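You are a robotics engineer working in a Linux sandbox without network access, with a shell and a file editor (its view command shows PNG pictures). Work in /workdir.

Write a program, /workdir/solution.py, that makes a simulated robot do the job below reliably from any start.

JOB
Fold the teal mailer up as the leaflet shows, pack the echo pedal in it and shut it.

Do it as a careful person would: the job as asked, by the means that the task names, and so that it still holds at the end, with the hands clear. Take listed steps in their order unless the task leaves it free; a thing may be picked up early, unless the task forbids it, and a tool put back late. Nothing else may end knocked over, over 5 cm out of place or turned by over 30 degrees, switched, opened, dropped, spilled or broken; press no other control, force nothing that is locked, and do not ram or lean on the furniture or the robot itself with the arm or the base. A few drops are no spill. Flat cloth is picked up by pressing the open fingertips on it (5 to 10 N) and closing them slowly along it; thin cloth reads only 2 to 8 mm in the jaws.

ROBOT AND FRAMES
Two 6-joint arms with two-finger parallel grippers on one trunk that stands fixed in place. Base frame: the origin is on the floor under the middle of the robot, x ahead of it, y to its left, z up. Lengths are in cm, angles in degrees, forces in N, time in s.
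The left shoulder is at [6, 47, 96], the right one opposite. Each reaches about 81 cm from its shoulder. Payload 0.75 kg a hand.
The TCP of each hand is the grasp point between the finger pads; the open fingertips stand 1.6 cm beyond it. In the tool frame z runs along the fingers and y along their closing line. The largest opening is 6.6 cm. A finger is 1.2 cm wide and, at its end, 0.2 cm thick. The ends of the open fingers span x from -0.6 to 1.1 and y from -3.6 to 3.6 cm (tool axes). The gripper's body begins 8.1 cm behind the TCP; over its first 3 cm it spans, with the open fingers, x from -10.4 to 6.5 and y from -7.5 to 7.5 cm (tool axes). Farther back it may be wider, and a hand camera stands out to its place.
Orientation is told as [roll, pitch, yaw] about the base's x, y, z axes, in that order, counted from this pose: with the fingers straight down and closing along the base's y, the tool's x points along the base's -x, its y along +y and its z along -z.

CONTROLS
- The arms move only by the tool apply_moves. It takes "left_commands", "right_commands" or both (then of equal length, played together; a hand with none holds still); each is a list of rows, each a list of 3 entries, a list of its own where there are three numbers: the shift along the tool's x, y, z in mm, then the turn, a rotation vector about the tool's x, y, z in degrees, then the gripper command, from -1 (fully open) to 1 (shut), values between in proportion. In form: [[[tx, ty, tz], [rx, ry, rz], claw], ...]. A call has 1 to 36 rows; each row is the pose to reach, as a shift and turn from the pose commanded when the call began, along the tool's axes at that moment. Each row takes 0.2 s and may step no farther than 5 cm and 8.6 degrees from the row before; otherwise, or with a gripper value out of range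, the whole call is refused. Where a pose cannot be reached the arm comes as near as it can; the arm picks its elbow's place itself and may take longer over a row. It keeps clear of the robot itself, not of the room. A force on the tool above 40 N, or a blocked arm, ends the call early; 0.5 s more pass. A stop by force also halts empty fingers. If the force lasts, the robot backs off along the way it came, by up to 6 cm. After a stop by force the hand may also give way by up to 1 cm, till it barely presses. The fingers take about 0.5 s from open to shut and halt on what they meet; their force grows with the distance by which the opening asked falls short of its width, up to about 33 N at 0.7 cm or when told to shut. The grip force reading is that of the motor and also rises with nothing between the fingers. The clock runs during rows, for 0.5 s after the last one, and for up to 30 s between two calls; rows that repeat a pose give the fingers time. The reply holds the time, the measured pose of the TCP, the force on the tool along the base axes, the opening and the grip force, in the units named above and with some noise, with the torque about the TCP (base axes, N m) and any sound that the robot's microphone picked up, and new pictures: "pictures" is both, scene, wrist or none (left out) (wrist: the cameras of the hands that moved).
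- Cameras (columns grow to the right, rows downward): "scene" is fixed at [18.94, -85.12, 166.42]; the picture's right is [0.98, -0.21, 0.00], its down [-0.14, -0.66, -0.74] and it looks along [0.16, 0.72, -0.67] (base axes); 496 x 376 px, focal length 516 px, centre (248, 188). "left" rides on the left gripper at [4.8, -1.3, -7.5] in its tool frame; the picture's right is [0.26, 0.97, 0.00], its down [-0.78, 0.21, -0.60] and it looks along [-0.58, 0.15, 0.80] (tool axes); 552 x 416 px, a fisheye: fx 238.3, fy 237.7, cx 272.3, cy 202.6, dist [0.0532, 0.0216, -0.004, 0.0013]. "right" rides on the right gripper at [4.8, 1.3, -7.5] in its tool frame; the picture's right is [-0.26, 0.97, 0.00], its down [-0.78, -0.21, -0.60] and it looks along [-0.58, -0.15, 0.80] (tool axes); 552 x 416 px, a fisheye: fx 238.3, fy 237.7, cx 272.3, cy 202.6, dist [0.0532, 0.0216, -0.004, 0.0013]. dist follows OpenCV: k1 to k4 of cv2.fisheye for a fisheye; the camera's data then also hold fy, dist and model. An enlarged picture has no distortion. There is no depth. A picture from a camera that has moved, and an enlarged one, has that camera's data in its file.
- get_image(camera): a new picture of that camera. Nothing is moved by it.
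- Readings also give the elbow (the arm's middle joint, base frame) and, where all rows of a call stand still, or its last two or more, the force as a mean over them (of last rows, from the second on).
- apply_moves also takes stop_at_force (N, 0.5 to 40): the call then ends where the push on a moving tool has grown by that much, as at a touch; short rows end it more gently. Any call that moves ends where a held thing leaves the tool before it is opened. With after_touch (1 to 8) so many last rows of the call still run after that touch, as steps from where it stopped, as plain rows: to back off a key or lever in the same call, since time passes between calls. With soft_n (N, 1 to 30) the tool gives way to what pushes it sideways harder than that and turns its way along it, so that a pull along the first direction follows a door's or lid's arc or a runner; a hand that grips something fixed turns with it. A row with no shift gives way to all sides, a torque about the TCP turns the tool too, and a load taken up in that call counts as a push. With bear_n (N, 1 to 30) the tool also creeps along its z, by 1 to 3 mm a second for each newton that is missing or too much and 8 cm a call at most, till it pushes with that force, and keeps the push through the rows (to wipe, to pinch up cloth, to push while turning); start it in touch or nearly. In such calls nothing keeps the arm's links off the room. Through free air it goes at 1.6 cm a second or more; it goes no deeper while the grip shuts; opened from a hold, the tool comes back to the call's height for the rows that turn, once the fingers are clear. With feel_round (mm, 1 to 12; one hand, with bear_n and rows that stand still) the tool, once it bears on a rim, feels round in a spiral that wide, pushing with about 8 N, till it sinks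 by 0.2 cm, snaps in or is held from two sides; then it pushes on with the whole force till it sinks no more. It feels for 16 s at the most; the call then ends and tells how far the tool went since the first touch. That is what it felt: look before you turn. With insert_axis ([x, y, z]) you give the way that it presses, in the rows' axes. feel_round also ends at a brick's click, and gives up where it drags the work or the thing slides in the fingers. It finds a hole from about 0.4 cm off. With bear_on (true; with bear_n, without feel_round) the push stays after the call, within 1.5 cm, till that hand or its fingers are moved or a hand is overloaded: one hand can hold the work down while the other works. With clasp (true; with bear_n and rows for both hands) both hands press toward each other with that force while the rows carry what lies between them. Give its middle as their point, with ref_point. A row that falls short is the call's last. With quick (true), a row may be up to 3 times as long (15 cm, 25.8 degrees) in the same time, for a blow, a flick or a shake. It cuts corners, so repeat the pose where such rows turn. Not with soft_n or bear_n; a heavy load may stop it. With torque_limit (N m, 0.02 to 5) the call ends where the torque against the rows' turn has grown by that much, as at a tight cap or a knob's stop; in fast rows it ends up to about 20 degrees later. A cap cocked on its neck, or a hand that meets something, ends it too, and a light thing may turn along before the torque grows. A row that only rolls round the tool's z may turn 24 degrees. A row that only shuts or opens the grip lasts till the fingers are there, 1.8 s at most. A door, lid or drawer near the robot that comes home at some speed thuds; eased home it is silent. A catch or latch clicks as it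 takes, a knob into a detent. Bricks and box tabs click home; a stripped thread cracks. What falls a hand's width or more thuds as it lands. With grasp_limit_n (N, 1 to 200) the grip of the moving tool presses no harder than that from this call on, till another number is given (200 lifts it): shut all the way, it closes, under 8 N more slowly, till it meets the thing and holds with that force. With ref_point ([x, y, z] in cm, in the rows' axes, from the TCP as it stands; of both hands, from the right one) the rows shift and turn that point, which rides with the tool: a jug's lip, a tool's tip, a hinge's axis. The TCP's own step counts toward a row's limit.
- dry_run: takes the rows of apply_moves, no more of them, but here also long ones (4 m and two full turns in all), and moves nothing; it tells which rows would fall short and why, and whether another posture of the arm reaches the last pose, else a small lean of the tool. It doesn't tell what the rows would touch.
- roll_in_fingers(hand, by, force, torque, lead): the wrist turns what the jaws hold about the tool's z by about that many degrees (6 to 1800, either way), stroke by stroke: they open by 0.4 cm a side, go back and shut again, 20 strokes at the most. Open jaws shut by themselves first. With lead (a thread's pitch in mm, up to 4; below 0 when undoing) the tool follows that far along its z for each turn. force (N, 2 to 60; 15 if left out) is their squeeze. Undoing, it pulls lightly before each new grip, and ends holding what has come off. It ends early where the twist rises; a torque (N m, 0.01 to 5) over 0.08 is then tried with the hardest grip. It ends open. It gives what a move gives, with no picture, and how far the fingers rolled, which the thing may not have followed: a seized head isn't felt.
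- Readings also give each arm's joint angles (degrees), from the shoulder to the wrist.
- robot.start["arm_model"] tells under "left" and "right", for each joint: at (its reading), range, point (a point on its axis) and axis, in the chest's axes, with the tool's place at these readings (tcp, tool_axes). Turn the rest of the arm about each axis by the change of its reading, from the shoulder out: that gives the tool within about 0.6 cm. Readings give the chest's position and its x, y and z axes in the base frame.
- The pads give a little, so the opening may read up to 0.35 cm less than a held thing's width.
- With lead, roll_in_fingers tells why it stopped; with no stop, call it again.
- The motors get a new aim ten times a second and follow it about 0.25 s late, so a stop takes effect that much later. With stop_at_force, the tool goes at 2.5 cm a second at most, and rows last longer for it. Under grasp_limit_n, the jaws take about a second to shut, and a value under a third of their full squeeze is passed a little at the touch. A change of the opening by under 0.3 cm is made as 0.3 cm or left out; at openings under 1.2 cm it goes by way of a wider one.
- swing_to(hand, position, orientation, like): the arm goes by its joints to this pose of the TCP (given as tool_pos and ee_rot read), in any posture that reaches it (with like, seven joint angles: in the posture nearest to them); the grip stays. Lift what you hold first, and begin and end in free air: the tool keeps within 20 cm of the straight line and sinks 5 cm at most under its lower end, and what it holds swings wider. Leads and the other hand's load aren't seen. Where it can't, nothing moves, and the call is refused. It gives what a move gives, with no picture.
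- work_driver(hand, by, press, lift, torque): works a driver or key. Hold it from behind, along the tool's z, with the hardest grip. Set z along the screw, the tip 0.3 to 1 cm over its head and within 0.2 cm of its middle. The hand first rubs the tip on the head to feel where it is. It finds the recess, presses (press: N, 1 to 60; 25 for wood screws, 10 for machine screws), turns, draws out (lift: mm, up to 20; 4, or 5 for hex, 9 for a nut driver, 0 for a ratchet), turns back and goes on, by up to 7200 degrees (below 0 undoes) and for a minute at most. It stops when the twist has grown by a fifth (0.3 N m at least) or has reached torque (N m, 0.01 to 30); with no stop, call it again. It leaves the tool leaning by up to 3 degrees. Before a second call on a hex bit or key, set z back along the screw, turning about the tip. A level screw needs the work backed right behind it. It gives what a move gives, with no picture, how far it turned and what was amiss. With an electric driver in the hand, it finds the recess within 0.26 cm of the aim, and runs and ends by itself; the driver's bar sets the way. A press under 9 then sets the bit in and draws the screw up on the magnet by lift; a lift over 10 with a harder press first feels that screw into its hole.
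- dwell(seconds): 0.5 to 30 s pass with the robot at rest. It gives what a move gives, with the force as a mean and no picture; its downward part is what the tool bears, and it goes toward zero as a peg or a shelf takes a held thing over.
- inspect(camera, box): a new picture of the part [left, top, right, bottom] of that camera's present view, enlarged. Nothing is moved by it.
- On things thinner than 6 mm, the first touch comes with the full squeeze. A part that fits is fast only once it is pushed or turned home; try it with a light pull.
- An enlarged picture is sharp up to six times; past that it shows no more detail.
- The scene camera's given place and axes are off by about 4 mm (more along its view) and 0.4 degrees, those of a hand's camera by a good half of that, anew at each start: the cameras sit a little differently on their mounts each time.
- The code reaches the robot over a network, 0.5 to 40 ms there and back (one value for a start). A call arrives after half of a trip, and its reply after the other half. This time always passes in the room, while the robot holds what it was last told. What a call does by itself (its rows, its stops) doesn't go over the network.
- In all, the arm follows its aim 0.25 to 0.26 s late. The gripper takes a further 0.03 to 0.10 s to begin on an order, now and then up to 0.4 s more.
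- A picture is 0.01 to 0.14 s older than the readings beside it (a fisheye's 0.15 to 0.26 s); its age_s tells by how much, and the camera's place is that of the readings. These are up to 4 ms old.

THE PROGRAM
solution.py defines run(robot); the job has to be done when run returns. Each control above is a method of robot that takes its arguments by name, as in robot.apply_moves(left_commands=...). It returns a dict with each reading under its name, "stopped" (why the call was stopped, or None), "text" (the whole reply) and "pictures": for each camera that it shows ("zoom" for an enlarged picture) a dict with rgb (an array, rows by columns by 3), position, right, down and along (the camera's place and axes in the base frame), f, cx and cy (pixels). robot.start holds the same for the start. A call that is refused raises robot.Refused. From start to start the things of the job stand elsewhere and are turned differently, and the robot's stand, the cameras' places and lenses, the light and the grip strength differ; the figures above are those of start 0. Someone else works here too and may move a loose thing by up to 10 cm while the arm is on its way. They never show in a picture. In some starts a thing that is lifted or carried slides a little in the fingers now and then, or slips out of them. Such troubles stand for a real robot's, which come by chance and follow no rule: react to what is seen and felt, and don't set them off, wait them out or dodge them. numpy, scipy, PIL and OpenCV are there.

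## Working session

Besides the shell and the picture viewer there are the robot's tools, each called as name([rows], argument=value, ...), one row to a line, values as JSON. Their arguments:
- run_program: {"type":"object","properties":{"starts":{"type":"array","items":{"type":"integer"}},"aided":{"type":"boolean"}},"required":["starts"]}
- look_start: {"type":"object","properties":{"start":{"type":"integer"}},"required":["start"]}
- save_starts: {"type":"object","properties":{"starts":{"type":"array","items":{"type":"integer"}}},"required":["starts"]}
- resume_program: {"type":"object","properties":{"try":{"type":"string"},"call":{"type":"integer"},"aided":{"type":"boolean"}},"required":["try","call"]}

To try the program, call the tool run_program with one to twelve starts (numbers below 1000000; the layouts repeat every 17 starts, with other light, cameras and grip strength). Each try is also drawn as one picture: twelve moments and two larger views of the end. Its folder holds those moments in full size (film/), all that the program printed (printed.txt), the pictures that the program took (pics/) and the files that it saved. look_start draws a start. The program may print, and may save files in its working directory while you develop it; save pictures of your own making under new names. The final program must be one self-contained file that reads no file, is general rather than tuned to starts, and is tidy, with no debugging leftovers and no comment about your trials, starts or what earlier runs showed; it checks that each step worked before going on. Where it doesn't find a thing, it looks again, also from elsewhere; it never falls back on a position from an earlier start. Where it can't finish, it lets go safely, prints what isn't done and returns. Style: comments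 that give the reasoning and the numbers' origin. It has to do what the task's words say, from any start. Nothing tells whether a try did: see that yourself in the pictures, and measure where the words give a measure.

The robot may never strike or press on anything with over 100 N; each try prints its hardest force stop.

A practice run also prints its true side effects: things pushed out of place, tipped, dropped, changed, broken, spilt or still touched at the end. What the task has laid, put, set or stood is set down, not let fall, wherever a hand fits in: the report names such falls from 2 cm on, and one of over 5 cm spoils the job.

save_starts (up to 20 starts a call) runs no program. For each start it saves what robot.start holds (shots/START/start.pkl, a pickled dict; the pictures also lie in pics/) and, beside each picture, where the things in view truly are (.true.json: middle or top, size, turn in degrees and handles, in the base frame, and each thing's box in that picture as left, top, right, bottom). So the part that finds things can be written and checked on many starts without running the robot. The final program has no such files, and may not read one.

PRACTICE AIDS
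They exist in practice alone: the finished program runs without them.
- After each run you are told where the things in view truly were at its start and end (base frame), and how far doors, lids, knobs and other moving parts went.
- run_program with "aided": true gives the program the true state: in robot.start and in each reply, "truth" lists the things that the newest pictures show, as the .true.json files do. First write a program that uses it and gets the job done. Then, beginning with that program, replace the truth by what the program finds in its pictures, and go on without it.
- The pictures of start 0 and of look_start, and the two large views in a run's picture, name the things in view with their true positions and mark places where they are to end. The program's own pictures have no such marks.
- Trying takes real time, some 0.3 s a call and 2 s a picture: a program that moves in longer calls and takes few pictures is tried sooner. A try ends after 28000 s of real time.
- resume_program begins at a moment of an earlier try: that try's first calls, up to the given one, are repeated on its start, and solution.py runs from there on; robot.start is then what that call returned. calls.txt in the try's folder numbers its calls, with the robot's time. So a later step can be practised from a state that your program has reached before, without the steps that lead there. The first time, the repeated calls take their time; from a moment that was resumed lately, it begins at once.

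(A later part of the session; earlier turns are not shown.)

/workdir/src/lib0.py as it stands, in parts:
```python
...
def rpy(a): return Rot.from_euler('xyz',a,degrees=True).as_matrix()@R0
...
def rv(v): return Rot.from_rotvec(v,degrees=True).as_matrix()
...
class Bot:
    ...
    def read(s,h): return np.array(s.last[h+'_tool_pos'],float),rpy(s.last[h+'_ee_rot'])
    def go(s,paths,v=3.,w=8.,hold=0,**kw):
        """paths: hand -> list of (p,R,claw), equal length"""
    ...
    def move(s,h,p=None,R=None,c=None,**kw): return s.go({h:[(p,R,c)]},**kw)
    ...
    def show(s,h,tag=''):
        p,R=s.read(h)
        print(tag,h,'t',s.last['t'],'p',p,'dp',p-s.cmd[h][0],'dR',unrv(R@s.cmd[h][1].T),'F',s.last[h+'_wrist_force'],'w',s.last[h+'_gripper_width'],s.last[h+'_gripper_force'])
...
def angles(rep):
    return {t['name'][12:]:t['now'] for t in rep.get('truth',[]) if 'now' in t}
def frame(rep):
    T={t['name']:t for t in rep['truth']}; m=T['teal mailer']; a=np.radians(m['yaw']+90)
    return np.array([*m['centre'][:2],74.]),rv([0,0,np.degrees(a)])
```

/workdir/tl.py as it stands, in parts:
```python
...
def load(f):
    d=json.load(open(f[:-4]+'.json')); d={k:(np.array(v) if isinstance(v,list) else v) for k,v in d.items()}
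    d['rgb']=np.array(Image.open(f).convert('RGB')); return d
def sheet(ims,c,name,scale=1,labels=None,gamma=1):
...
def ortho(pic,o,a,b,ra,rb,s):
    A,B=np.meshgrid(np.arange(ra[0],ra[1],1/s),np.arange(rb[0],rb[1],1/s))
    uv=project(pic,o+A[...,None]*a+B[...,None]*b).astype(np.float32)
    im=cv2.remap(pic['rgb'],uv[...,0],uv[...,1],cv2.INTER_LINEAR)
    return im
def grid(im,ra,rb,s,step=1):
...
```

View /workdir/m1.png

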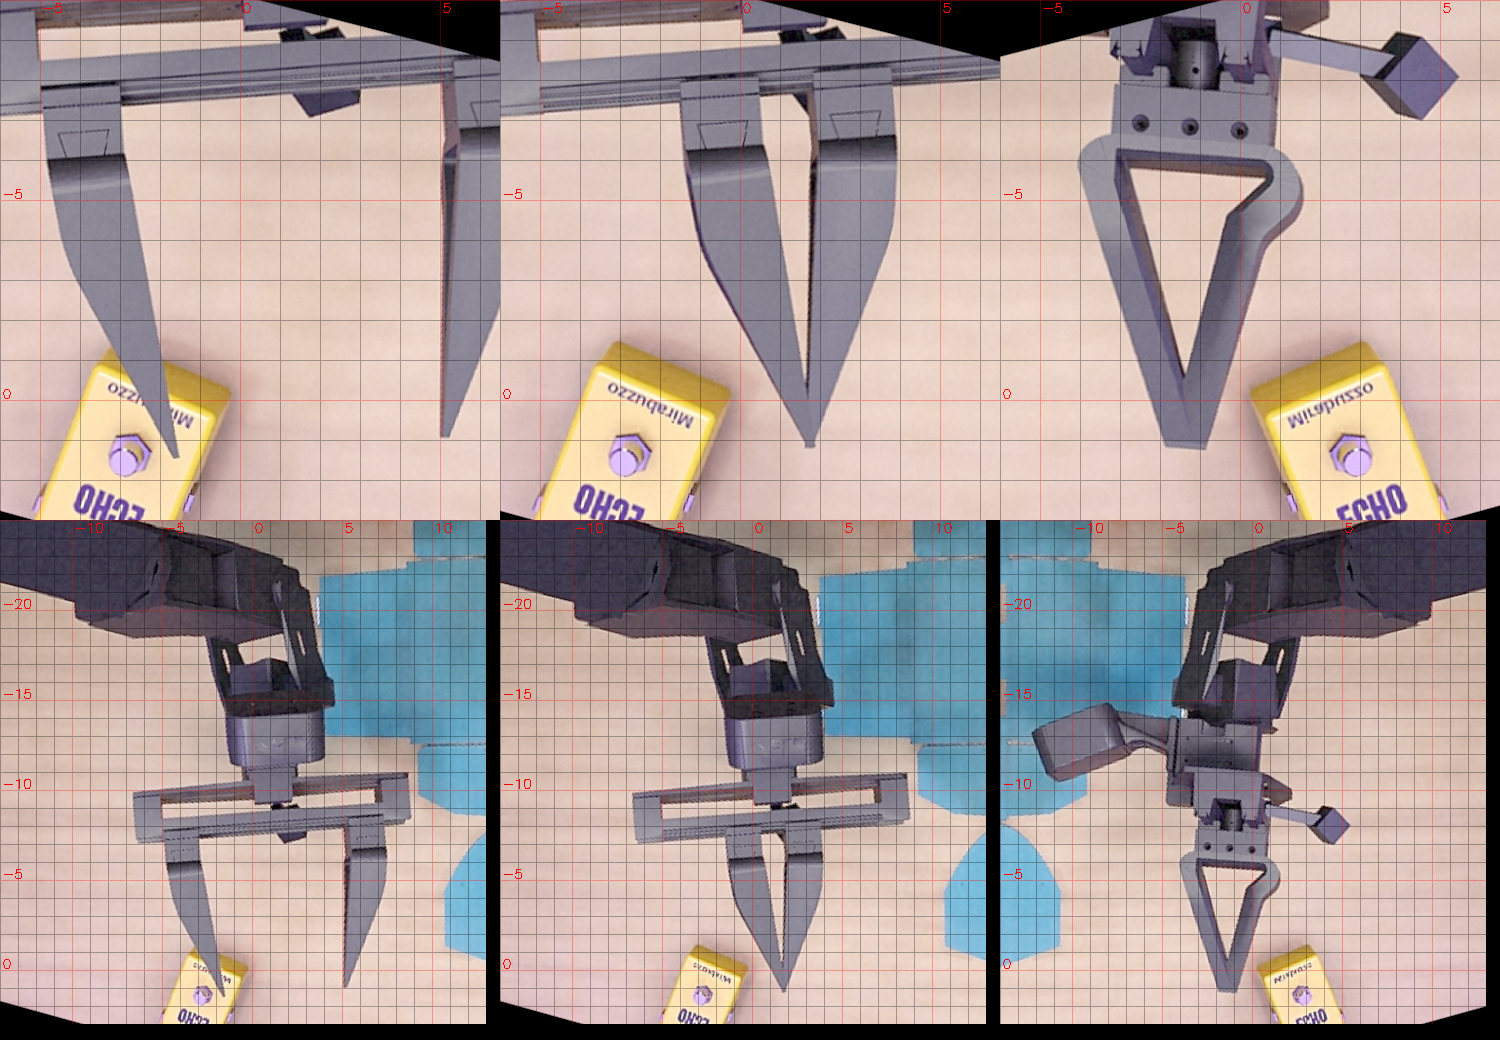

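```bash
cd /workdir; python3 -c "
from tl import *
d='runs/003_start2/pics/'
s=25; ra=(-23,23); rb=(-13,29)
c=np.array([25.9,6.5,74.2]); M=rv([0,0,3.0])
acc=0;W=0
for i in range(3,12):
  p=load(d+f'{i:03d}_zoom.png'); im=ortho(p,c,M[:,1],M[:,0],ra,rb,s).astype(float)
  p['rgb']=np.ones((376,496),np.float32); p['rgb'][:3]=0;p['rgb'][-3:]=0;p['rgb'][:,:3]=0;p['rgb'][:,-3:]=0
  w=ortho(p,c,M[:,1],M[:,0],ra,rb,s)[...,None]
  acc=acc+im*w;W=W+w
im0=ortho(load(d+'002_zoom.png'),c,M[:,1],M[:,0],ra,rb,s)
im=((acc+im0*.01)/(W+.01)).astype(np.uint8)
Image.fromarray(grid(im,ra,rb,s)).save('m1.png')
"
```

```text
(no output)
```

View /workdir/m1.png

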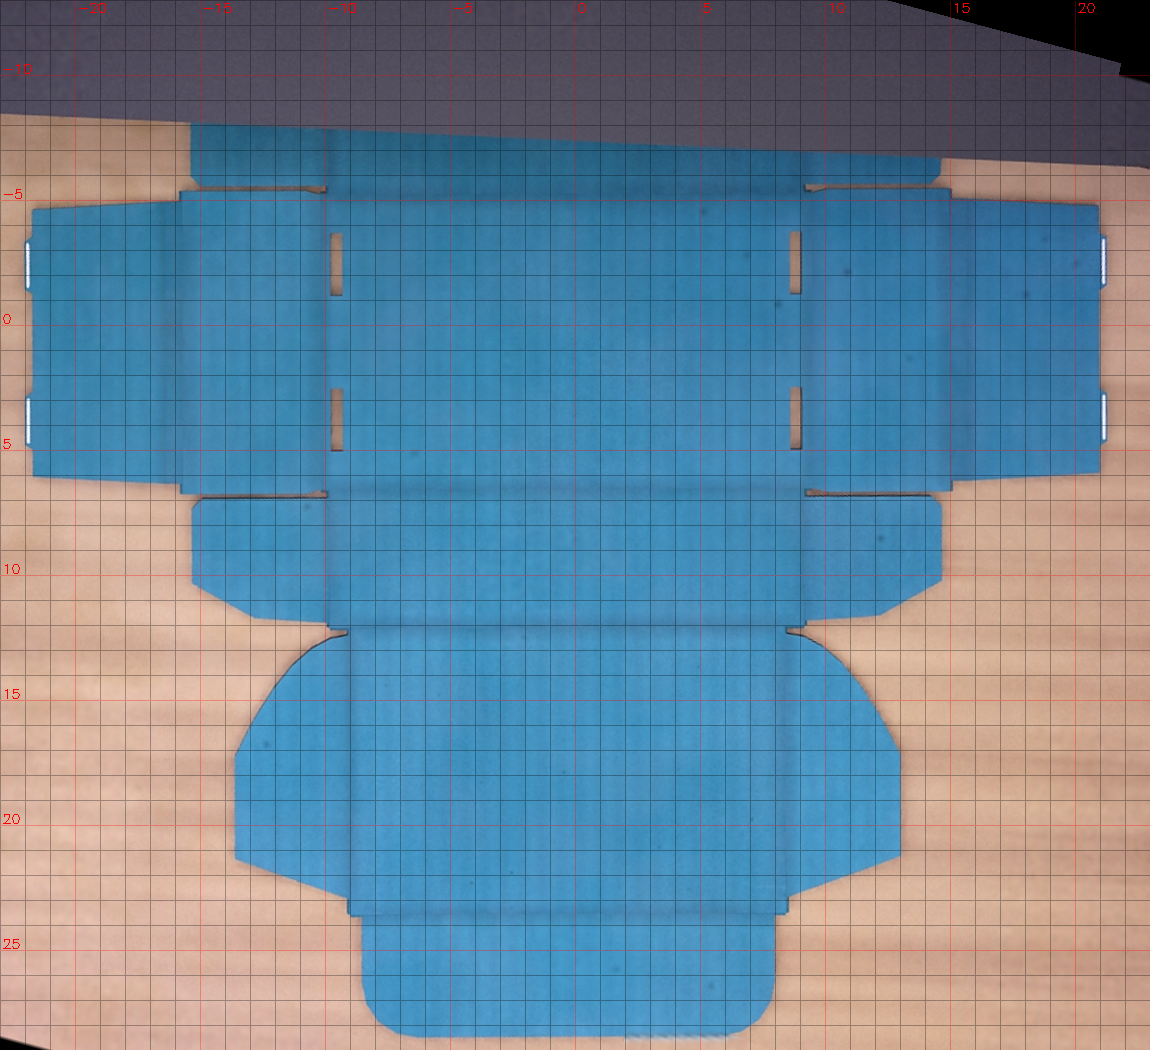

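```bash
cd /workdir; cat >> src/lib0.py <<'E'
SH={'front wall':'F','back wall':'B','lid':'L','tuck flap':'T'}
for _s in ('left','right'):
    for _n,_k in (('outer wall','O'),('wall top','W'),('inner wall','I'),('front ear','fe'),('back ear','be'),('lid wing','wg')): SH[_s+' '+_n]=_s[0]+_k
def st(rep):
    a=angles(rep); T={t['name']:t for t in rep.get('truth',[])}; m=T.get('teal mailer')
    return (f"{m['centre']} {m['yaw']} t{m['tilt']} " if m else '')+' '.join(f'{SH[k]}{a[k]:.0f}' for k in SH if k in a and abs(a[k])>=.5)+'  ?'+','.join(SH[k] for k in SH if k not in a)
E
cat > e.py <<'E'
def run(robot):
    b=Bot(robot); c,M=frame(robot.start)
    def tp(p,R,off): return c+M@np.array(p,float)-M@R@np.array(off,float), M@R
    RL=rpy([-15,0,0]); RR=rpy([45,0,0]); w=4.; cl=1-2*w/6.6
    tipL=[.25,0,1.6]; tipR=[.25,-w/2,1.6]
    b.go({'left':[(*tp([0,2,6],RL,tipL),1)],'right':[(*tp([0,-25,6],RR,tipR),cl)]},hold=2); b.show('left'); b.show('right')
    for z in (3,2,1.5,1,.5,0,-.5,-1):
        b.go({'left':[(*tp([0,2,z],RL,tipL),1)],'right':[(*tp([0,-25,z+.5],RR,tipR),cl)]},hold=3); b.show('left',z); b.show('right',z+.5)
    for v in (-23,-22,-21,-20,-19,-18):
        r=b.move('right',*tp([0,v,-.5],RR,tipR),v=.5,pictures='both'); b.show('right',v); print(st(r))
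    for v,z in ((-18,1),(-17,3),(-15,5),(-12,6),(-9,6)):
        r=b.move('right',*tp([0,v,z],RR,tipR),v=.5,pictures='both'); b.show('right',(v,z)); print(st(r))
    r=b.move('right',*tp([0,-24,10],RR,tipR),v=1,pictures='both'); b.show('right',(v,z)); print(st(r))
E
cat src/lib0.py e.py > solution.py
```

```text
(no output)
```

run_program(starts=[10], aided=true)

```text
start 10: the program ran to its end; ended at 34 s after 21 calls; force stops 3, the hardest at 43 N; side effects: pedal box is still touched; picture: runs/004_start10/film.png
truly, at the start (base frame, cm): teal mailer middle [31.6, -4.0, 74.1], turned -71.0 degrees; echo pedal middle [60.5, -25.0, 76.1], turned 32.0 degrees; teal mailer inside top [32.0, -3.9, 74.3], turned -71.0 degrees; teal mailer left back ear middle [35.7, 10.2, 74.1], turned to 0.0 degrees (shut 90.0, open 0.0); teal mailer left outer wall middle [27.5, 7.9, 74.1], turned to -0.0 degrees (shut 90.0, open 0.0); teal mailer left wall top middle [26.5, 10.8, 74.1], turned to 0.0 degrees (shut 90.0, open 0.0); teal mailer left inner wall middle [25.5, 13.7, 74.1], turned to 0.0 degrees (shut 90.0, open 0.0); teal mailer left lid wing middle [44.4, 11.8, 74.1], turned to 0.0 degrees (shut 90.0, open 0.0); teal mailer back wall middle [39.8, -1.2, 74.1], turned to -0.0 degrees (shut 90.0, open 0.0); teal mailer lid middle [47.8, 1.6, 74.1], turned to -0.0 degrees (shut 90.0, open 0.0); teal mailer left front ear middle [19.6, 4.7, 74.1], turned to -0.0 degrees (shut 90.0, open 0.0); teal mailer right inner wall middle [37.7, -21.7, 74.1], turned to 0.0 degrees (shut 90.0, open 0.0); teal mailer right wall top middle [36.7, -18.8, 74.1], turned to 0.0 degrees (shut 90.0, open 0.0); teal mailer front wall middle [23.4, -6.8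, 74.1], turned to 0.0 degrees (shut 90.0, open 0.0); teal mailer right outer wall middle [35.7, -15.9, 74.1], turned to -0.0 degrees (shut 90.0, open 0.0); teal mailer right front ear middle [27.5, -18.2, 74.1], turned to -0.0 degrees (shut 90.0, open 0.0)
truly, at the end (base frame, cm): teal mailer middle [30.6, -0.9, 74.1], turned -72.0 degrees; echo pedal middle [60.5, -25.0, 76.1], turned 32.0 degrees; teal mailer inside top [31.0, -0.7, 74.3], turned -72.0 degrees; teal mailer front wall middle [22.4, -3.5, 74.2], turned to 0.1 degrees (shut 90.0, open 0.0); teal mailer back wall middle [38.9, 1.8, 74.1], turned to -0.0 degrees (shut 90.0, open 0.0); teal mailer right outer wall middle [34.5, -12.9, 74.1], turned to -0.0 degrees (shut 90.0, open 0.0); teal mailer right inner wall middle [36.4, -18.7, 74.2], turned to 0.2 degrees (shut 90.0, open 0.0); teal mailer right front ear middle [26.2, -15.0, 74.2], turned to 0.0 degrees (shut 90.0, open 0.0); teal mailer right back ear middle [42.5, -9.8, 74.2], turned to 0.0 degrees (shut 90.0, open 0.0); teal mailer left outer wall middle [26.8, 11.1, 74.1], turned to -0.0 degrees (shut 90.0, open 0.0); teal mailer right wall top middle [35.4, -15.8, 74.2], turned to 0.2 degrees (shut 90.0, open 0.0); teal mailer left front ear middle [18.8, 8.1, 74.2], turned to 0.0 degrees (shut 90.0, open 0.0); teal mailer left back ear middle [35.1, 13.3, 74.2], turned to 0.0 degrees (shut 90.0, open 0.0); teal mailer left wall top middle [25.9, 14.1, 74.1], turned to 0.0 degrees (shut 90.0, open 0.0); teal mailer lid middle [47.0, 4.4, 74.1], turned to 0.0 degrees (shut 90.0, open 0.0); teal mailer right lid wing middle [50.4, -5.8, 74.2], turned to 0.0 degrees (shut 90.0, open 0.0)
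truly, parts that move: teal mailer left back ear turns from 90 (shut) to 0 (open) degrees: 0 at the start, 0 to 0 on the way, 0 at the end; teal mailer left outer wall turns from 90 (shut) to 0 (open) degrees: -0 at the start, -0 to -0 on the way, -0 at the end; teal mailer left wall top turns from 90 (shut) to 0 (open) degrees: 0 at the start, 0 to 0 on the way, 0 at the end; teal mailer left inner wall turns from 90 (shut) to 0 (open) degrees: 0 at the start, 0 to 0 on the way, -0 at the end; teal mailer left lid wing turns from 90 (shut) to 0 (open) degrees: 0 at the start, 0 to 0 on the way, 0 at the end; teal mailer back wall turns from 90 (shut) to 0 (open) degrees: -0 at the start, -0 to -0 on the way, -0 at the end; teal mailer lid turns from 90 (shut) to 0 (open) degrees: -0 at the start, -0 to -0 on the way, 0 at the end; teal mailer left front ear turns from 90 (shut) to 0 (open) degrees: -0 at the start, -0 to -0 on the way, 0 at the end
8
-0.5 right t 13.0 p [ 39.64 -27.39  77.15] dp [-0.24 -0.1   1.1 ] dR [0.28 0.41 0.2 ] F [-17.8, -11.2, 30.1] w 3.8 0.1
STOP stopped in row 3 (right hand): the force on the tool passed its limit at 43 N (the readings are from after the stop); the commanded pose is now the measured one
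-23 right t 14.1 p [ 39.6  -27.32  77.25] dp [0. 0. 0.] dR [0. 0. 0.] F [-1.1, 0.4, 6.1] w 3.89 0.1
[31.7, -4.3, 74.1] -71.0 t0   ?T,lwg,rwg
STOP stopped in row 7 (right hand): the force on the tool passed its limit at 40 N (the readings are from after the stop); the commanded pose is now the measured one
-22 right t 16.4 p [ 40.19 -25.99  77.26] dp [0. 0. 0.] dR [0. 0. 0.] F [-0.5, 1.1, 2.2] w 3.96 0.1
[31.7, -4.3, 74.1] -71.0 t0   ?T,lwg,rwg
-21 right t 18.3 p [ 40.13 -24.85  77.3 ] dp [ 1.55 -1.34  1.25] dR [ 0.34 -1.68 -2.  ] F [3.8, -18.6, 22.0] w 3.96 0.0
[31.7, -4.4, 74.1] -71.0 t0   ?T,lwg,rwg
STOP stopped in row 2 (right hand): the force on the tool passed its limit at 40 N (the readings are from after the stop); the commanded pose is now the measured one
-20 right t 19.5 p [ 40.   -24.3   77.29] dp [0. 0. 0.] dR [0. 0. 0.] F [-0.2, 1.6, 1.3] w 3.96 0.0
[31.7, -4.3, 74.1] -71.0 t0   ?T,lwg,rwg
-19 right t 21.6 p [ 39.05 -21.73  77.32] dp [ 1.12 -0.11  1.27] dR [ 1.23 -1.49 -1.19] F [2.6, -2.9, 13.5] w 3.89 0.0
[31.0, -2.1, 74.2] -71.0 t0   ?T,lwg,rwg
-18 right t 22.6 p [ 38.47 -20.67  77.32] dp [0.87 0.   1.27] dR [ 1.31 -1.35 -0.39] F [1.0, -1.8, 10.8] w 3.89 0.1
[30.7, -0.9, 74.1] -72.0 t0   ?T,lI,lwg
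(-18, 1) right t 23.7 p [ 38.07 -20.82  77.32] dp [ 0.47 -0.15 -0.23] dR [ 0.32 -0.31 -0.5 ] F [8.4, 2.2, -1.8] w 3.96 0.1
[30.7, -0.9, 74.1] -72.0 t0   ?T,lI,lwg
(-17, 3) right t 25.3 p [ 37.44 -19.98  78.67] dp [ 0.16 -0.26 -0.88] dR [-0.38  0.5  -0.4 ] F [6.1, 1.7, -6.2] w 3.99 0.1
[30.6, -0.9, 74.1] -72.0 t0   ?T,lI,lwg
(-15, 5) right t 27.0 p [ 36.58 -18.24  80.68] dp [-0.05 -0.41 -0.87] dR [-0.51  0.88 -0.4 ] F [2.7, 2.4, -5.6] w 3.99 0.0
[30.6, -0.9, 74.1] -72.0 t0   ?T,lI,lwg
(-12, 6) right t 29.0 p [ 35.2  -15.58  81.51] dp [-0.45 -0.58 -1.04] dR [-0.84  1.51  0.1 ] F [-0.5, -1.1, -3.7] w 3.99 0.1
[30.6, -0.9, 74.1] -72.0 t0   ?T,lI,lwg
(-9, 6) right t 30.7 p [ 34.41 -12.81  81.98] dp [-0.26 -0.65 -0.57] dR [-0.64  0.63  0.1 ] F [-1.8, -2.1, -1.6] w 3.99 0.0
[30.6, -0.9, 74.2] -72.0 t0   ?T,lI,lwg
(-9, 6) right t 34.4 p [ 39.04 -26.52  85.6 ] dp [-0.52 -0.18 -0.95] dR [-0.23  1.61 -0.3 ] F [-2.0, 0.8, -4.6] w 3.99 0.0
[30.6, -0.9, 74.1] -72.0 t0   ?T,lI,lwg
```

```bash
cd /workdir; head -20 runs/004_start10/printed.txt; python3 -c "
from tl import *
fs=sorted(glob.glob('runs/004_start10/pics/*right.png'));fs2=sorted(glob.glob('runs/004_start10/pics/*scene.png'))
sheet([fs[k] for k in (3,4,5)]+[fs2[k] for k in (3,5,7)],3,'m1.png',gamma=.7,scale=.9)
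"
```

```text
 left t 2.4 p [31.19 -1.49 81.95] dp [0.14 0.15 0.4 ] dR [ 0.1  -0.28 -0.2 ] F [0.5, -0.3, 2.6] w 0.0 25.5
 right t 2.4 p [ 39.57 -27.28  82.21] dp [-0.31  0.01 -0.34] dR [-0.25  0.12 -0.2 ] F [-5.8, -0.2, 2.7] w 3.99 0.1
3 left t 3.7 p [31.16 -1.65 78.88] dp [ 0.11 -0.01  0.33] dR [ 0.03 -0.09 -0.1 ] F [0.0, -2.0, 2.0] w 0.0 25.4
3.5 right t 3.7 p [ 39.56 -27.28  79.74] dp [-0.32  0.01 -0.31] dR [-0.04  0.41  0.1 ] F [-8.1, 0.0, 2.5] w 3.99 0.2
2 left t 5.0 p [31.18 -1.65 77.81] dp [ 0.13 -0.01  0.26] dR [ 0.13 -0.06  0.  ] F [0.5, -0.1, 3.4] w 0.0 25.4
2.5 right t 5.0 p [ 39.53 -27.26  78.93] dp [-0.35  0.03 -0.12] dR [-0.04  0.41  0.3 ] F [-6.7, -1.0, 3.2] w 3.99 0.0
1.5 left t 6.4 p [31.2  -1.66 77.5 ] dp [ 0.15 -0.02  0.45] dR [ 0.03 -0.09  0.  ] F [0.5, -1.7, 2.8] w 0.0 25.6
2.0 right t 6.4 p [ 39.52 -27.29  78.43] dp [-0.36 -0.   -0.12] dR [-0.04  0.41  0.3 ] F [-6.2, -1.4, 3.1] w 3.99 0.1
1 left t 7.7 p [31.17 -1.67 76.92] dp [ 0.12 -0.03  0.37] dR [-0.  0. -0.] F [0.9, -0.9, 2.4] w 0.0 25.8
1.5 right t 7.7 p [ 39.62 -27.25  77.92] dp [-0.26  0.04 -0.13] dR [-0.1   0.28  0.2 ] F [-4.8, -1.2, 3.2] w 3.99 0.1
0.5 left t 9.0 p [31.15 -1.66 76.41] dp [ 0.1  -0.02  0.36] dR [-0.  0. -0.] F [-0.2, -1.1, 4.1] w 0.0 25.1
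1.0 right t 9.0 p [ 39.57 -27.28  77.54] dp [-0.31  0.01 -0.01] dR [-0.    0.32  0.2 ] F [-6.0, -2.3, 4.6] w 3.99 0.0
0 left t 10.3 p [31.16 -1.68 76.06] dp [ 0.11 -0.04  0.51] dR [-0.06 -0.13 -0.  ] F [-0.6, 1.7, 6.5] w 0.0 25.9
0.5 right t 10.3 p [ 39.56 -27.3   77.25] dp [-0.32 -0.01  0.2 ] dR [-0.04  0.41  0.3 ] F [-10.6, -4.7, 9.9] w 3.93 0.1
-0.5 left t 11.7 p [31.21 -1.78 76.01] dp [ 0.16 -0.14  0.96] dR [-0.35 -0.22 -0.  ] F [-2.2, 6.0, 11.5] w 0.0 25.7
0.0 right t 11.7 p [ 39.6  -27.34  77.21] dp [-0.28 -0.05  0.66] dR [0.15 0.48 0.2 ] F [-13.3, -6.1, 19.5] w 3.86 0.1
-1 left t 13.0 p [31.32 -1.97 75.99] dp [ 0.27 -0.33  1.44] dR [-0.97 -0.55 -0.  ] F [-1.8, 6.3, 16.1] w 0.0 25.8
-0.5 right t 13.0 p [ 39.64 -27.39  77.15] dp [-0.24 -0.1   1.1 ] dR [0.28 0.41 0.2 ] F [-17.8, -11.2, 30.1] w 3.8 0.1
STOP stopped in row 3 (right hand): the force on the tool passed its limit at 43 N (the readings are from after the stop); the commanded pose is now the measured one
-23 right t 14.1 p [ 39.6  -27.32  77.25] dp [0. 0. 0.] dR [0. 0. 0.] F [-1.1, 0.4, 6.1] w 3.89 0.1
```

View /workdir/m1.png

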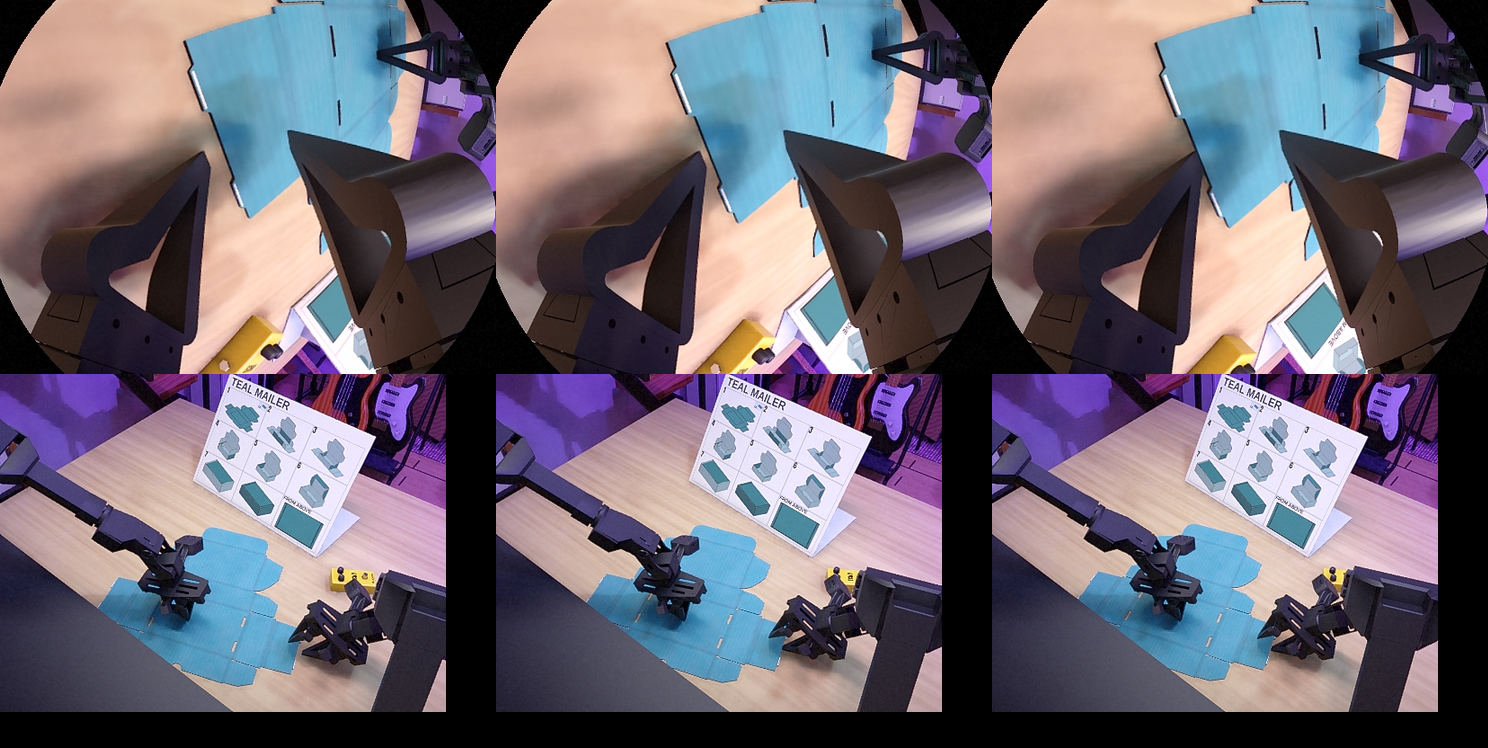

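```bash
cd /workdir; cat > e.py <<'E'
def run(robot):
    b=Bot(robot); c,M=frame(robot.start)
    def tp(p,R,off): return c+M@np.array(p,float)-M@R@np.array(off,float), M@R
    RL=rpy([-15,0,0]); RR=rpy([35,0,0]); w=4.; cl=1-2*w/6.6
    tipL=[.25,0,1.6]; tipR=[.25,-w/2,1.6]
    def tipnow():
        p,R=b.read('right'); return M.T@(p+R@tipR-c)
    b.go({'left':[(*tp([0,2,3],RL,tipL),1),(*tp([0,2,-1.5],RL,tipL),1)],'right':[(*tp([0,-21.5,3],RR,tipR),cl),(*tp([0,-21.5,2],RR,tipR),cl)]},hold=2); b.show('left'); b.show('right')
    r=b.move('right',*tp([0,-21.5,-1],RR,tipR),v=.3,stop_at_force=6,pictures='wrist'); b.show('right'); t0=tipnow(); print(t0,st(r))
    r=b.move('right',*tp(t0+[0,3,-.1],RR,tipR),v=.2,stop_at_force=9,pictures='wrist'); b.show('right'); t0=tipnow(); print(t0,st(r))
    for dv,dz in ((.5,0),(.7,1),(1,2),(1.6,3.2),(2.5,4.2)):
        r=b.move('right',*tp(t0+[0,dv,dz],RR,tipR),v=.3,pictures='wrist'); b.show('right'); print(tipnow(),st(r))
    r=b.move('right',*tp(t0+[0,-2,5],RR,tipR),v=1,pictures='wrist'); print(tipnow(),st(r))
    r=b.move('right',*tp(t0+[0,-2,0.3],RR,tipR),v=1,pictures='wrist'); print(tipnow(),st(r))
E
cat src/lib0.py e.py > solution.py
```

```text
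(no output)
```

run_program(starts=[10], aided=true)

```text
start 10: the program ran to its end; ended at 18 s after 10 calls; force stops 0; side effects: pedal box is still touched; picture: runs/005_start10/film.png
truly, at the start (base frame, cm): teal mailer middle [31.6, -4.0, 74.1], turned -71.0 degrees; echo pedal middle [60.5, -25.0, 76.1], turned 32.0 degrees; teal mailer inside top [32.0, -3.9, 74.3], turned -71.0 degrees; teal mailer left back ear middle [35.7, 10.2, 74.1], turned to 0.0 degrees (shut 90.0, open 0.0); teal mailer left outer wall middle [27.5, 7.9, 74.1], turned to -0.0 degrees (shut 90.0, open 0.0); teal mailer left wall top middle [26.5, 10.8, 74.1], turned to 0.0 degrees (shut 90.0, open 0.0); teal mailer left inner wall middle [25.5, 13.7, 74.1], turned to 0.0 degrees (shut 90.0, open 0.0); teal mailer left lid wing middle [44.4, 11.8, 74.1], turned to 0.0 degrees (shut 90.0, open 0.0); teal mailer back wall middle [39.8, -1.2, 74.1], turned to -0.0 degrees (shut 90.0, open 0.0); teal mailer lid middle [47.8, 1.6, 74.1], turned to -0.0 degrees (shut 90.0, open 0.0); teal mailer left front ear middle [19.6, 4.7, 74.1], turned to -0.0 degrees (shut 90.0, open 0.0); teal mailer right inner wall middle [37.7, -21.7, 74.1], turned to 0.0 degrees (shut 90.0, open 0.0); teal mailer right wall top middle [36.7, -18.8, 74.1], turned to 0.0 degrees (shut 90.0, open 0.0); teal mailer front wall middle [23.4, -6.8, 74.1], turned to 0.0 degrees (shut 90.0, open 0.0); teal mailer right outer wall middle [35.7, -15.9, 74.1], turned to -0.0 degrees (shut 90.0, open 0.0); teal mailer right front ear middle [27.5, -18.2, 74.1], turned to -0.0 degrees (shut 90.0, open 0.0)
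truly, at the end (base frame, cm): teal mailer middle [31.8, -4.6, 74.1], turned -71.0 degrees; echo pedal middle [60.5, -25.0, 76.1], turned 32.0 degrees; teal mailer inside top [32.2, -4.4, 74.3], turned -71.0 degrees; teal mailer right inner wall middle [38.0, -22.3, 74.2], turned to -0.0 degrees (shut 90.0, open 0.0); teal mailer right wall top middle [37.0, -19.4, 74.2], turned to -0.1 degrees (shut 90.0, open 0.0); teal mailer right outer wall middle [36.0, -16.5, 74.2], turned to 0.0 degrees (shut 90.0, open 0.0); teal mailer back wall middle [40.0, -1.7, 74.2], turned to 0.0 degrees (shut 90.0, open 0.0); teal mailer front wall middle [23.7, -7.4, 74.2], turned to 0.1 degrees (shut 90.0, open 0.0); teal mailer left outer wall middle [27.7, 7.3, 74.2], turned to 0.1 degrees (shut 90.0, open 0.0); teal mailer right front ear middle [27.8, -18.8, 74.2], turned to 0.0 degrees (shut 90.0, open 0.0); teal mailer right back ear middle [43.9, -13.2, 74.2], turned to 0.0 degrees (shut 90.0, open 0.0); teal mailer left back ear middle [35.9, 9.6, 74.2], turned to 0.0 degrees (shut 90.0, open 0.0); teal mailer left front ear middle [19.8, 4.0, 74.2], turned to 0.0 degrees (shut 90.0, open 0.0); teal mailer left wall top middle [26.7, 10.2, 74.2], turned to -0.0 degrees (shut 90.0, open 0.0); teal mailer left inner wall middle [25.7, 13.1, 74.2], turned to -0.0 degrees (shut 90.0, open 0.0); teal mailer lid middle [48.0, 1.0, 74.2], turned to -0.0 degrees (shut 90.0, open 0.0)
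truly, parts that move: teal mailer left back ear turns from 90 (shut) to 0 (open) degrees: 0 at the start, 0 to 0 on the way, 0 at the end; teal mailer left outer wall turns from 90 (shut) to 0 (open) degrees: -0 at the start, -0 to 0.1 on the way, 0.1 at the end; teal mailer left wall top turns from 90 (shut) to 0 (open) degrees: 0 at the start, 0 to 0 on the way, -0 at the end; teal mailer left inner wall turns from 90 (shut) to 0 (open) degrees: 0 at the start, 0 to 0 on the way, -0 at the end; teal mailer left lid wing turns from 90 (shut) to 0 (open) degrees: 0 at the start, 0 to 0 on the way, 0 at the end; teal mailer back wall turns from 90 (shut) to 0 (open) degrees: -0 at the start, -0 to -0 on the way, 0 at the end; teal mailer lid turns from 90 (shut) to 0 (open) degrees: -0 at the start, -0 to -0 on the way, -0 at the end; teal mailer left front ear turns from 90 (shut) to 0 (open) degrees: -0 at the start, -0 to -0 on the way, 0 at the end
 left t 3.0 p [31.45 -1.96 76.  ] dp [ 0.4  -0.32  1.95] dR [-1.26 -0.96 -0.01] F [-4.4, 10.2, 18.4] w 0.0 25.5
 right t 3.0 p [ 38.19 -23.63  78.29] dp [-0.41 -0.06 -0.17] dR [-0.19  0.25  0.2 ] F [-4.6, -1.8, 3.9] w 3.99 0.1
STOP stopped in row 6 (right hand): the force on the tool changed by as much as was asked; the commanded pose now lies on the row's line, as far along as the tool got
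 right t 4.7 p [ 38.22 -23.62  77.29] dp [0. 0. 0.] dR [0. 0. 0.] F [-3.1, -1.1, 2.5] w 3.96 0.1
[ -0.4  -21.43   0.83] [31.8, -4.6, 74.1] -71.0 t0   ?T,lwg,rwg
 right t 8.4 p [ 37.3  -20.98  77.41] dp [ 0.07 -0.19  0.22] dR [-0.29  0.22  0.3 ] F [-3.6, -3.0, 2.2] w 3.99 0.1
[ -0.4  -18.64   0.96] [31.8, -4.6, 74.1] -71.0 t0   ?T,lwg,rwg
 right t 9.4 p [ 37.1  -20.67  77.42] dp [-0.03 -0.15  0.01] dR [-0.42  0.6   0.1 ] F [-3.8, -1.9, 0.5] w 3.99 0.1
[ -0.51 -18.28   0.97] [31.8, -4.6, 74.1] -71.0 t0   ?T,lwg,rwg
 right t 10.7 p [ 36.92 -20.66  77.39] dp [-0.15 -0.33 -1.02] dR [-1.02  1.45 -0.09] F [-0.7, -1.8, -4.6] w 3.99 0.0
[ -0.72 -18.23   0.95] [31.8, -4.6, 74.1] -71.0 t0   ?T,lwg,rwg
 right t 12.0 p [ 36.78 -20.37  78.35] dp [-0.19 -0.32 -1.06] dR [-1.06  1.54 -0.19] F [-0.4, -0.7, -4.8] w 3.99 0.1
[ -0.76 -17.91   1.91] [31.8, -4.6, 74.1] -71.0 t0   ?T,lwg,rwg
 right t 13.6 p [ 36.59 -19.84  79.55] dp [-0.18 -0.36 -1.06] dR [-1.12  1.41 -0.09] F [-0.3, -1.4, -6.3] w 3.99 0.0
[ -0.76 -17.35   3.11] [31.8, -4.6, 74.1] -71.0 t0   ?T,lwg,rwg
 right t 15.1 p [ 36.23 -19.07  80.57] dp [-0.25 -0.44 -1.04] dR [-1.18  1.6  -0.19] F [-1.3, 0.0, -5.0] w 3.99 0.0
[ -0.86 -16.5    4.13] [31.8, -4.6, 74.1] -71.0 t0   ?T,lwg,rwg
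[ -0.37 -20.63   5.18] [31.8, -4.6, 74.1] -71.0 t0   ?T,lwg,rwg
[ -0.02 -20.63   1.91] [31.8, -4.6, 74.1] -71.0 t0   ?T,lwg,rwg
```

```bash
cd /workdir; python3 -c "
from tl import *
fs=sorted(glob.glob('runs/005_start10/pics/*right.png'))
sheet([load(fs[k])['rgb'][50:260,100:380] for k in (1,2,4)],3,'m1.png',gamma=.7,scale=1.5)
"; ls -l --time-style=full-iso runs/005_start10/ runs/005_start10/pics | head -20
```

```text
runs/005_start10/:
total 1140
-rw-r--r-- 1 agent agent     207 1970-01-01 00:00:00.000000000 +0000 calls.txt
drwxr-xr-x 2 agent agent    4096 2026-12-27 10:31:01.798697263 +0000 film
-rw-r--r-- 1 agent agent 1141163 1970-01-01 00:00:00.000000000 +0000 film.png
drwxr-xr-x 2 agent agent    4096 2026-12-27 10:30:30.157712899 +0000 pics
-rw-r--r-- 1 agent agent    1764 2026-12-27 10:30:30.166698684 +0000 printed.txt
-rw-r--r-- 1 agent agent    5802 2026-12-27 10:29:38.970800476 +0000 solution.py

runs/005_start10/pics:
total 3500
-rw-r--r-- 1 agent agent    269 1970-01-01 00:00:00.000000000 +0000 000_left.json
-rw-r--r-- 1 agent agent 302732 1970-01-01 00:00:00.000000000 +0000 000_left.png
-rw-r--r-- 1 agent agent    272 1970-01-01 00:00:00.000000000 +0000 000_right.json
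-rw-r--r-- 1 agent agent 330101 1970-01-01 00:00:00.000000000 +0000 000_right.png
-rw-r--r-- 1 agent agent    195 1970-01-01 00:00:00.000000000 +0000 000_scene.json
-rw-r--r-- 1 agent agent 314408 1970-01-01 00:00:00.000000000 +0000 000_scene.png
-rw-r--r-- 1 agent agent    270 1970-01-01 00:00:00.000000000 +0000 002_right.json
-rw-r--r-- 1 agent agent 285412 1970-01-01 00:00:00.000000000 +0000 002_right.png
-rw-r--r-- 1 agent agent    272 1970-01-01 00:00:00.000000000 +0000 003_right.json
```

View /workdir/m1.png

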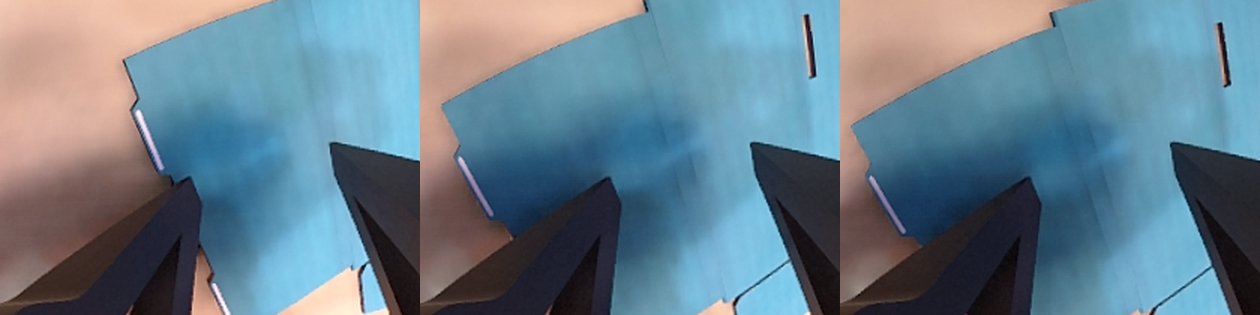

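```bash
cd /workdir; cat > e.py <<'E'
def run(robot):
    b=Bot(robot); c,M=frame(robot.start)
    def tp(p,R,off): return c+M@np.array(p,float)-M@R@np.array(off,float), M@R
    RL=rpy([-15,0,0]); w=4.; cl=1-2*w/6.6
    tipL=[.25,0,1.6]; tipR=[.25,-w/2,1.6]
    def tipnow():
        p,R=b.read('right'); return M.T@(p+R@tipR-c)
    b.go({'left':[(*tp([0,2,3],RL,tipL),1),(*tp([0,2,-1.5],RL,tipL),1)]},hold=2); b.show('left')
    for tilt in (50,30,10):
        RR=rpy([tilt,0,0]); print('TILT',tilt)
        b.move('right',*tp([0,-24,5],RR,tipR),cl);b.move('right',*tp([0,-24,2],RR,tipR),cl)
        r=b.move('right',*tp([0,-24,-1],RR,tipR),v=.3,stop_at_force=6); t0=tipnow(); print(t0)
        for dv in (2,3,3.6,4.2):
            r=b.move('right',*tp(t0+[0,dv,-.3],RR,tipR),v=.3,pictures='wrist'); print(tipnow(),r['right_wrist_force'],st(r))
        t0=t0+[0,4.2,0]
        for dv,dz in ((.2,1.5),(.8,3),(1.8,4.5)):
            r=b.move('right',*tp(t0+[0,dv,dz],RR,tipR),v=.3,pictures='wrist'); print(tipnow(),r['right_wrist_force'],st(r))
        r=b.move('right',*tp(t0+[0,-3,5],RR,tipR),v=1,pictures='wrist'); print(tipnow(),st(r))
        if angles(r).get('right inner wall',0)>2: break
E
cat src/lib0.py e.py > solution.py
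```

```text
(no output)
```

run_program(starts=[10], aided=true)

```text
start 10: the program ran to its end; ended at 53 s after 34 calls; force stops 0; side effects: pedal box is still touched; picture: runs/006_start10/film.png
truly, at the start (base frame, cm): teal mailer middle [31.6, -4.0, 74.1], turned -71.0 degrees; echo pedal middle [60.5, -25.0, 76.1], turned 32.0 degrees; teal mailer inside top [32.0, -3.9, 74.3], turned -71.0 degrees; teal mailer left back ear middle [35.7, 10.2, 74.1], turned to 0.0 degrees (shut 90.0, open 0.0); teal mailer left outer wall middle [27.5, 7.9, 74.1], turned to -0.0 degrees (shut 90.0, open 0.0); teal mailer left wall top middle [26.5, 10.8, 74.1], turned to 0.0 degrees (shut 90.0, open 0.0); teal mailer left inner wall middle [25.5, 13.7, 74.1], turned to 0.0 degrees (shut 90.0, open 0.0); teal mailer left lid wing middle [44.4, 11.8, 74.1], turned to 0.0 degrees (shut 90.0, open 0.0); teal mailer back wall middle [39.8, -1.2, 74.1], turned to -0.0 degrees (shut 90.0, open 0.0); teal mailer lid middle [47.8, 1.6, 74.1], turned to -0.0 degrees (shut 90.0, open 0.0); teal mailer left front ear middle [19.6, 4.7, 74.1], turned to -0.0 degrees (shut 90.0, open 0.0); teal mailer right inner wall middle [37.7, -21.7, 74.1], turned to 0.0 degrees (shut 90.0, open 0.0); teal mailer right wall top middle [36.7, -18.8, 74.1], turned to 0.0 degrees (shut 90.0, open 0.0); teal mailer front wall middle [23.4, -6.8, 74.1], turned to 0.0 degrees (shut 90.0, open 0.0); teal mailer right outer wall middle [35.7, -15.9, 74.1], turned to -0.0 degrees (shut 90.0, open 0.0); teal mailer right front ear middle [27.5, -18.2, 74.1], turned to -0.0 degrees (shut 90.0, open 0.0)
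truly, at the end (base frame, cm): teal mailer middle [31.2, -2.4, 74.1], turned -72.0 degrees; echo pedal middle [60.5, -25.0, 76.1], turned 32.0 degrees; teal mailer inside top [31.6, -2.3, 74.3], turned -72.0 degrees; teal mailer right inner wall middle [36.9, -20.3, 74.2], turned to -0.0 degrees (shut 90.0, open 0.0); teal mailer back wall middle [39.4, 0.2, 74.1], turned to -0.0 degrees (shut 90.0, open 0.0); teal mailer front wall middle [23.0, -5.1, 74.2], turned to 0.1 degrees (shut 90.0, open 0.0); teal mailer right wall top middle [36.0, -17.4, 74.2], turned to 0.0 degrees (shut 90.0, open 0.0); teal mailer right outer wall middle [35.0, -14.4, 74.1], turned to -0.0 degrees (shut 90.0, open 0.0); teal mailer left outer wall middle [27.3, 9.5, 74.2], turned to 0.0 degrees (shut 90.0, open 0.0); teal mailer right back ear middle [43.0, -11.4, 74.2], turned to 0.0 degrees (shut 90.0, open 0.0); teal mailer left back ear middle [35.6, 11.7, 74.2], turned to 0.0 degrees (shut 90.0, open 0.0); teal mailer left front ear middle [19.4, 6.5, 74.2], turned to 0.0 degrees (shut 90.0, open 0.0); teal mailer right front ear middle [26.8, -16.6, 74.2], turned to 0.0 degrees (shut 90.0, open 0.0); teal mailer left wall top middle [26.4, 12.5, 74.2], turned to -0.0 degrees (shut 90.0, open 0.0); teal mailer lid middle [47.5, 2.8, 74.1], turned to 0.0 degrees (shut 90.0, open 0.0); teal mailer left inner wall middle [25.5, 15.4, 74.2], turned to -0.0 degrees (shut 90.0, open 0.0)
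truly, parts that move: teal mailer left back ear turns from 90 (shut) to 0 (open) degrees: 0 at the start, 0 to 0 on the way, 0 at the end; teal mailer left outer wall turns from 90 (shut) to 0 (open) degrees: -0 at the start, -0 to 0.1 on the way, 0 at the end; teal mailer left wall top turns from 90 (shut) to 0 (open) degrees: 0 at the start, 0 to 0 on the way, -0 at the end; teal mailer left inner wall turns from 90 (shut) to 0 (open) degrees: 0 at the start, 0 to 0 on the way, -0 at the end; teal mailer left lid wing turns from 90 (shut) to 0 (open) degrees: 0 at the start, 0 to 0 on the way, 0 at the end; teal mailer back wall turns from 90 (shut) to 0 (open) degrees: -0 at the start, -0 to -0 on the way, -0 at the end; teal mailer lid turns from 90 (shut) to 0 (open) degrees: -0 at the start, -0 to -0 on the way, 0 at the end; teal mailer left front ear turns from 90 (shut) to 0 (open) degrees: -0 at the start, -0 to -0 on the way, 0 at the end
 50
STOP stopped in row 6 (right hand): the force on the tool changed by as much as was asked; the commanded pose now lies on the row's line, as far along as the tool got
[ -0.41 -23.84   0.77]
[  0.21 -22.23   0.84] [4.7, 1.3, 1.1] [31.8, -4.6, 74.1] -71.0 t0   ?T,lwg,rwg
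[  0.43 -21.69   0.79] [8.2, -5.8, 4.2] [31.7, -4.2, 74.1] -71.0 t0   ?T,lwg,rwg
[  0.4  -20.88   0.8 ] [6.0, -1.5, 2.5] [31.5, -3.5, 74.1] -71.0 t0   ?T,lwg,rwg
[  0.34 -20.1    0.79] [7.6, -2.4, 4.6] [31.2, -2.7, 74.1] -72.0 t0   ?T,lwg,rwg
[ -0.28 -19.62   1.47] [6.4, 1.5, -6.2] [31.2, -2.5, 74.2] -72.0 t0   ?T,lwg,rwg
[ -0.29 -19.08   2.98] [7.0, 2.2, -6.1] [31.2, -2.5, 74.2] -72.0 t0   ?T,lwg,rwg
[ -0.24 -18.13   4.41] [5.6, 3.2, -5.4] [31.2, -2.5, 74.2] -72.0 t0   ?T,lwg,rwg
[ -0.87 -22.54   4.87] [31.2, -2.5, 74.1] -72.0 t0   ?T,lwg,rwg
TILT 30
STOP stopped in row 9 (right hand): the force on the tool changed by as much as was asked; the commanded pose now lies on the row's line, as far along as the tool got
[  0.14 -24.19   0.49]
[  0.2  -22.46   0.52] [-8.7, -4.6, 4.5] [31.2, -2.5, 74.1] -72.0 t0   ?T,lwg,rwg
[  0.19 -21.73   0.51] [-4.8, -7.6, 8.3] [31.2, -2.5, 74.1] -72.0 t0   ?T,lwg,rwg
[  0.21 -21.12   0.51] [-5.5, -8.3, 9.3] [31.2, -2.5, 74.1] -72.0 t0   ?T,lwg,rwg
[  0.07 -20.16   0.55] [-6.0, -2.1, 2.8] [31.2, -2.5, 74.1] -72.0 t0   ?T,lwg,rwg
[ -0.38 -19.94   0.85] [-0.7, -0.2, -5.2] [31.2, -2.5, 74.1] -72.0 t0   ?T,lwg,rwg
[ -0.36 -19.38   2.39] [0.9, 0.5, -4.9] [31.2, -2.5, 74.1] -72.0 t0   ?T,lwg,rwg
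[ -0.4  -18.38   3.78] [-2.1, 0.2, -5.6] [31.2, -2.5, 74.1] -72.0 t0   ?T,lwg,rwg
[  0.14 -22.85   4.79] [31.2, -2.5, 74.1] -72.0 t0   ?T,lwg,rwg
TILT 10
STOP stopped in row 10 (right hand): the force on the tool changed by as much as was asked; the commanded pose now lies on the row's line, as far along as the tool got
[  0.17 -23.95   0.16]
[ -0.06 -22.14   0.15] [-5.3, -4.5, 3.4] [31.2, -2.4, 74.1] -72.0 t0   ?T,lwg,rwg
[  0.05 -21.12   0.18] [-7.6, -5.0, 2.4] [31.2, -2.4, 74.1] -72.0 t0   ?T,lwg,rwg
[  0.1  -20.8    0.19] [-6.0, -9.1, 8.1] [31.2, -2.4, 74.1] -72.0 t0   ?T,lwg,rwg
[  0.07 -20.36   0.2 ] [-4.4, -6.9, 4.2] [31.2, -2.4, 74.1] -72.0 t0   ?T,lwg,rwg
[ -0.64 -19.91   0.58] [-1.3, -0.7, -5.2] [31.2, -2.4, 74.1] -72.0 t0   ?T,lwg,rwg
[ -0.68 -19.36   1.93] [-1.3, -0.9, -6.7] [31.2, -2.4, 74.1] -72.0 t0   ?T,lwg,rwg
[ -0.59 -18.35   3.44] [-2.1, -1.7, -4.1] [31.2, -2.4, 74.1] -72.0 t0   ?T,lwg,rwg
[ -0.01 -22.72   4.31] [31.2, -2.4, 74.1] -72.0 t0   ?T,lwg,rwg
```

```bash
cd /workdir; python3 -c "
from tl import *
fs=sorted(glob.glob('runs/006_start10/pics/*right.png'))
sheet([load(fs[k])['rgb'][0:260,130:500] for k in (1,2,4,5,12,13)],3,'m1.png',gamma=.7,scale=1.3)
"
```

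```text
(no output)
```

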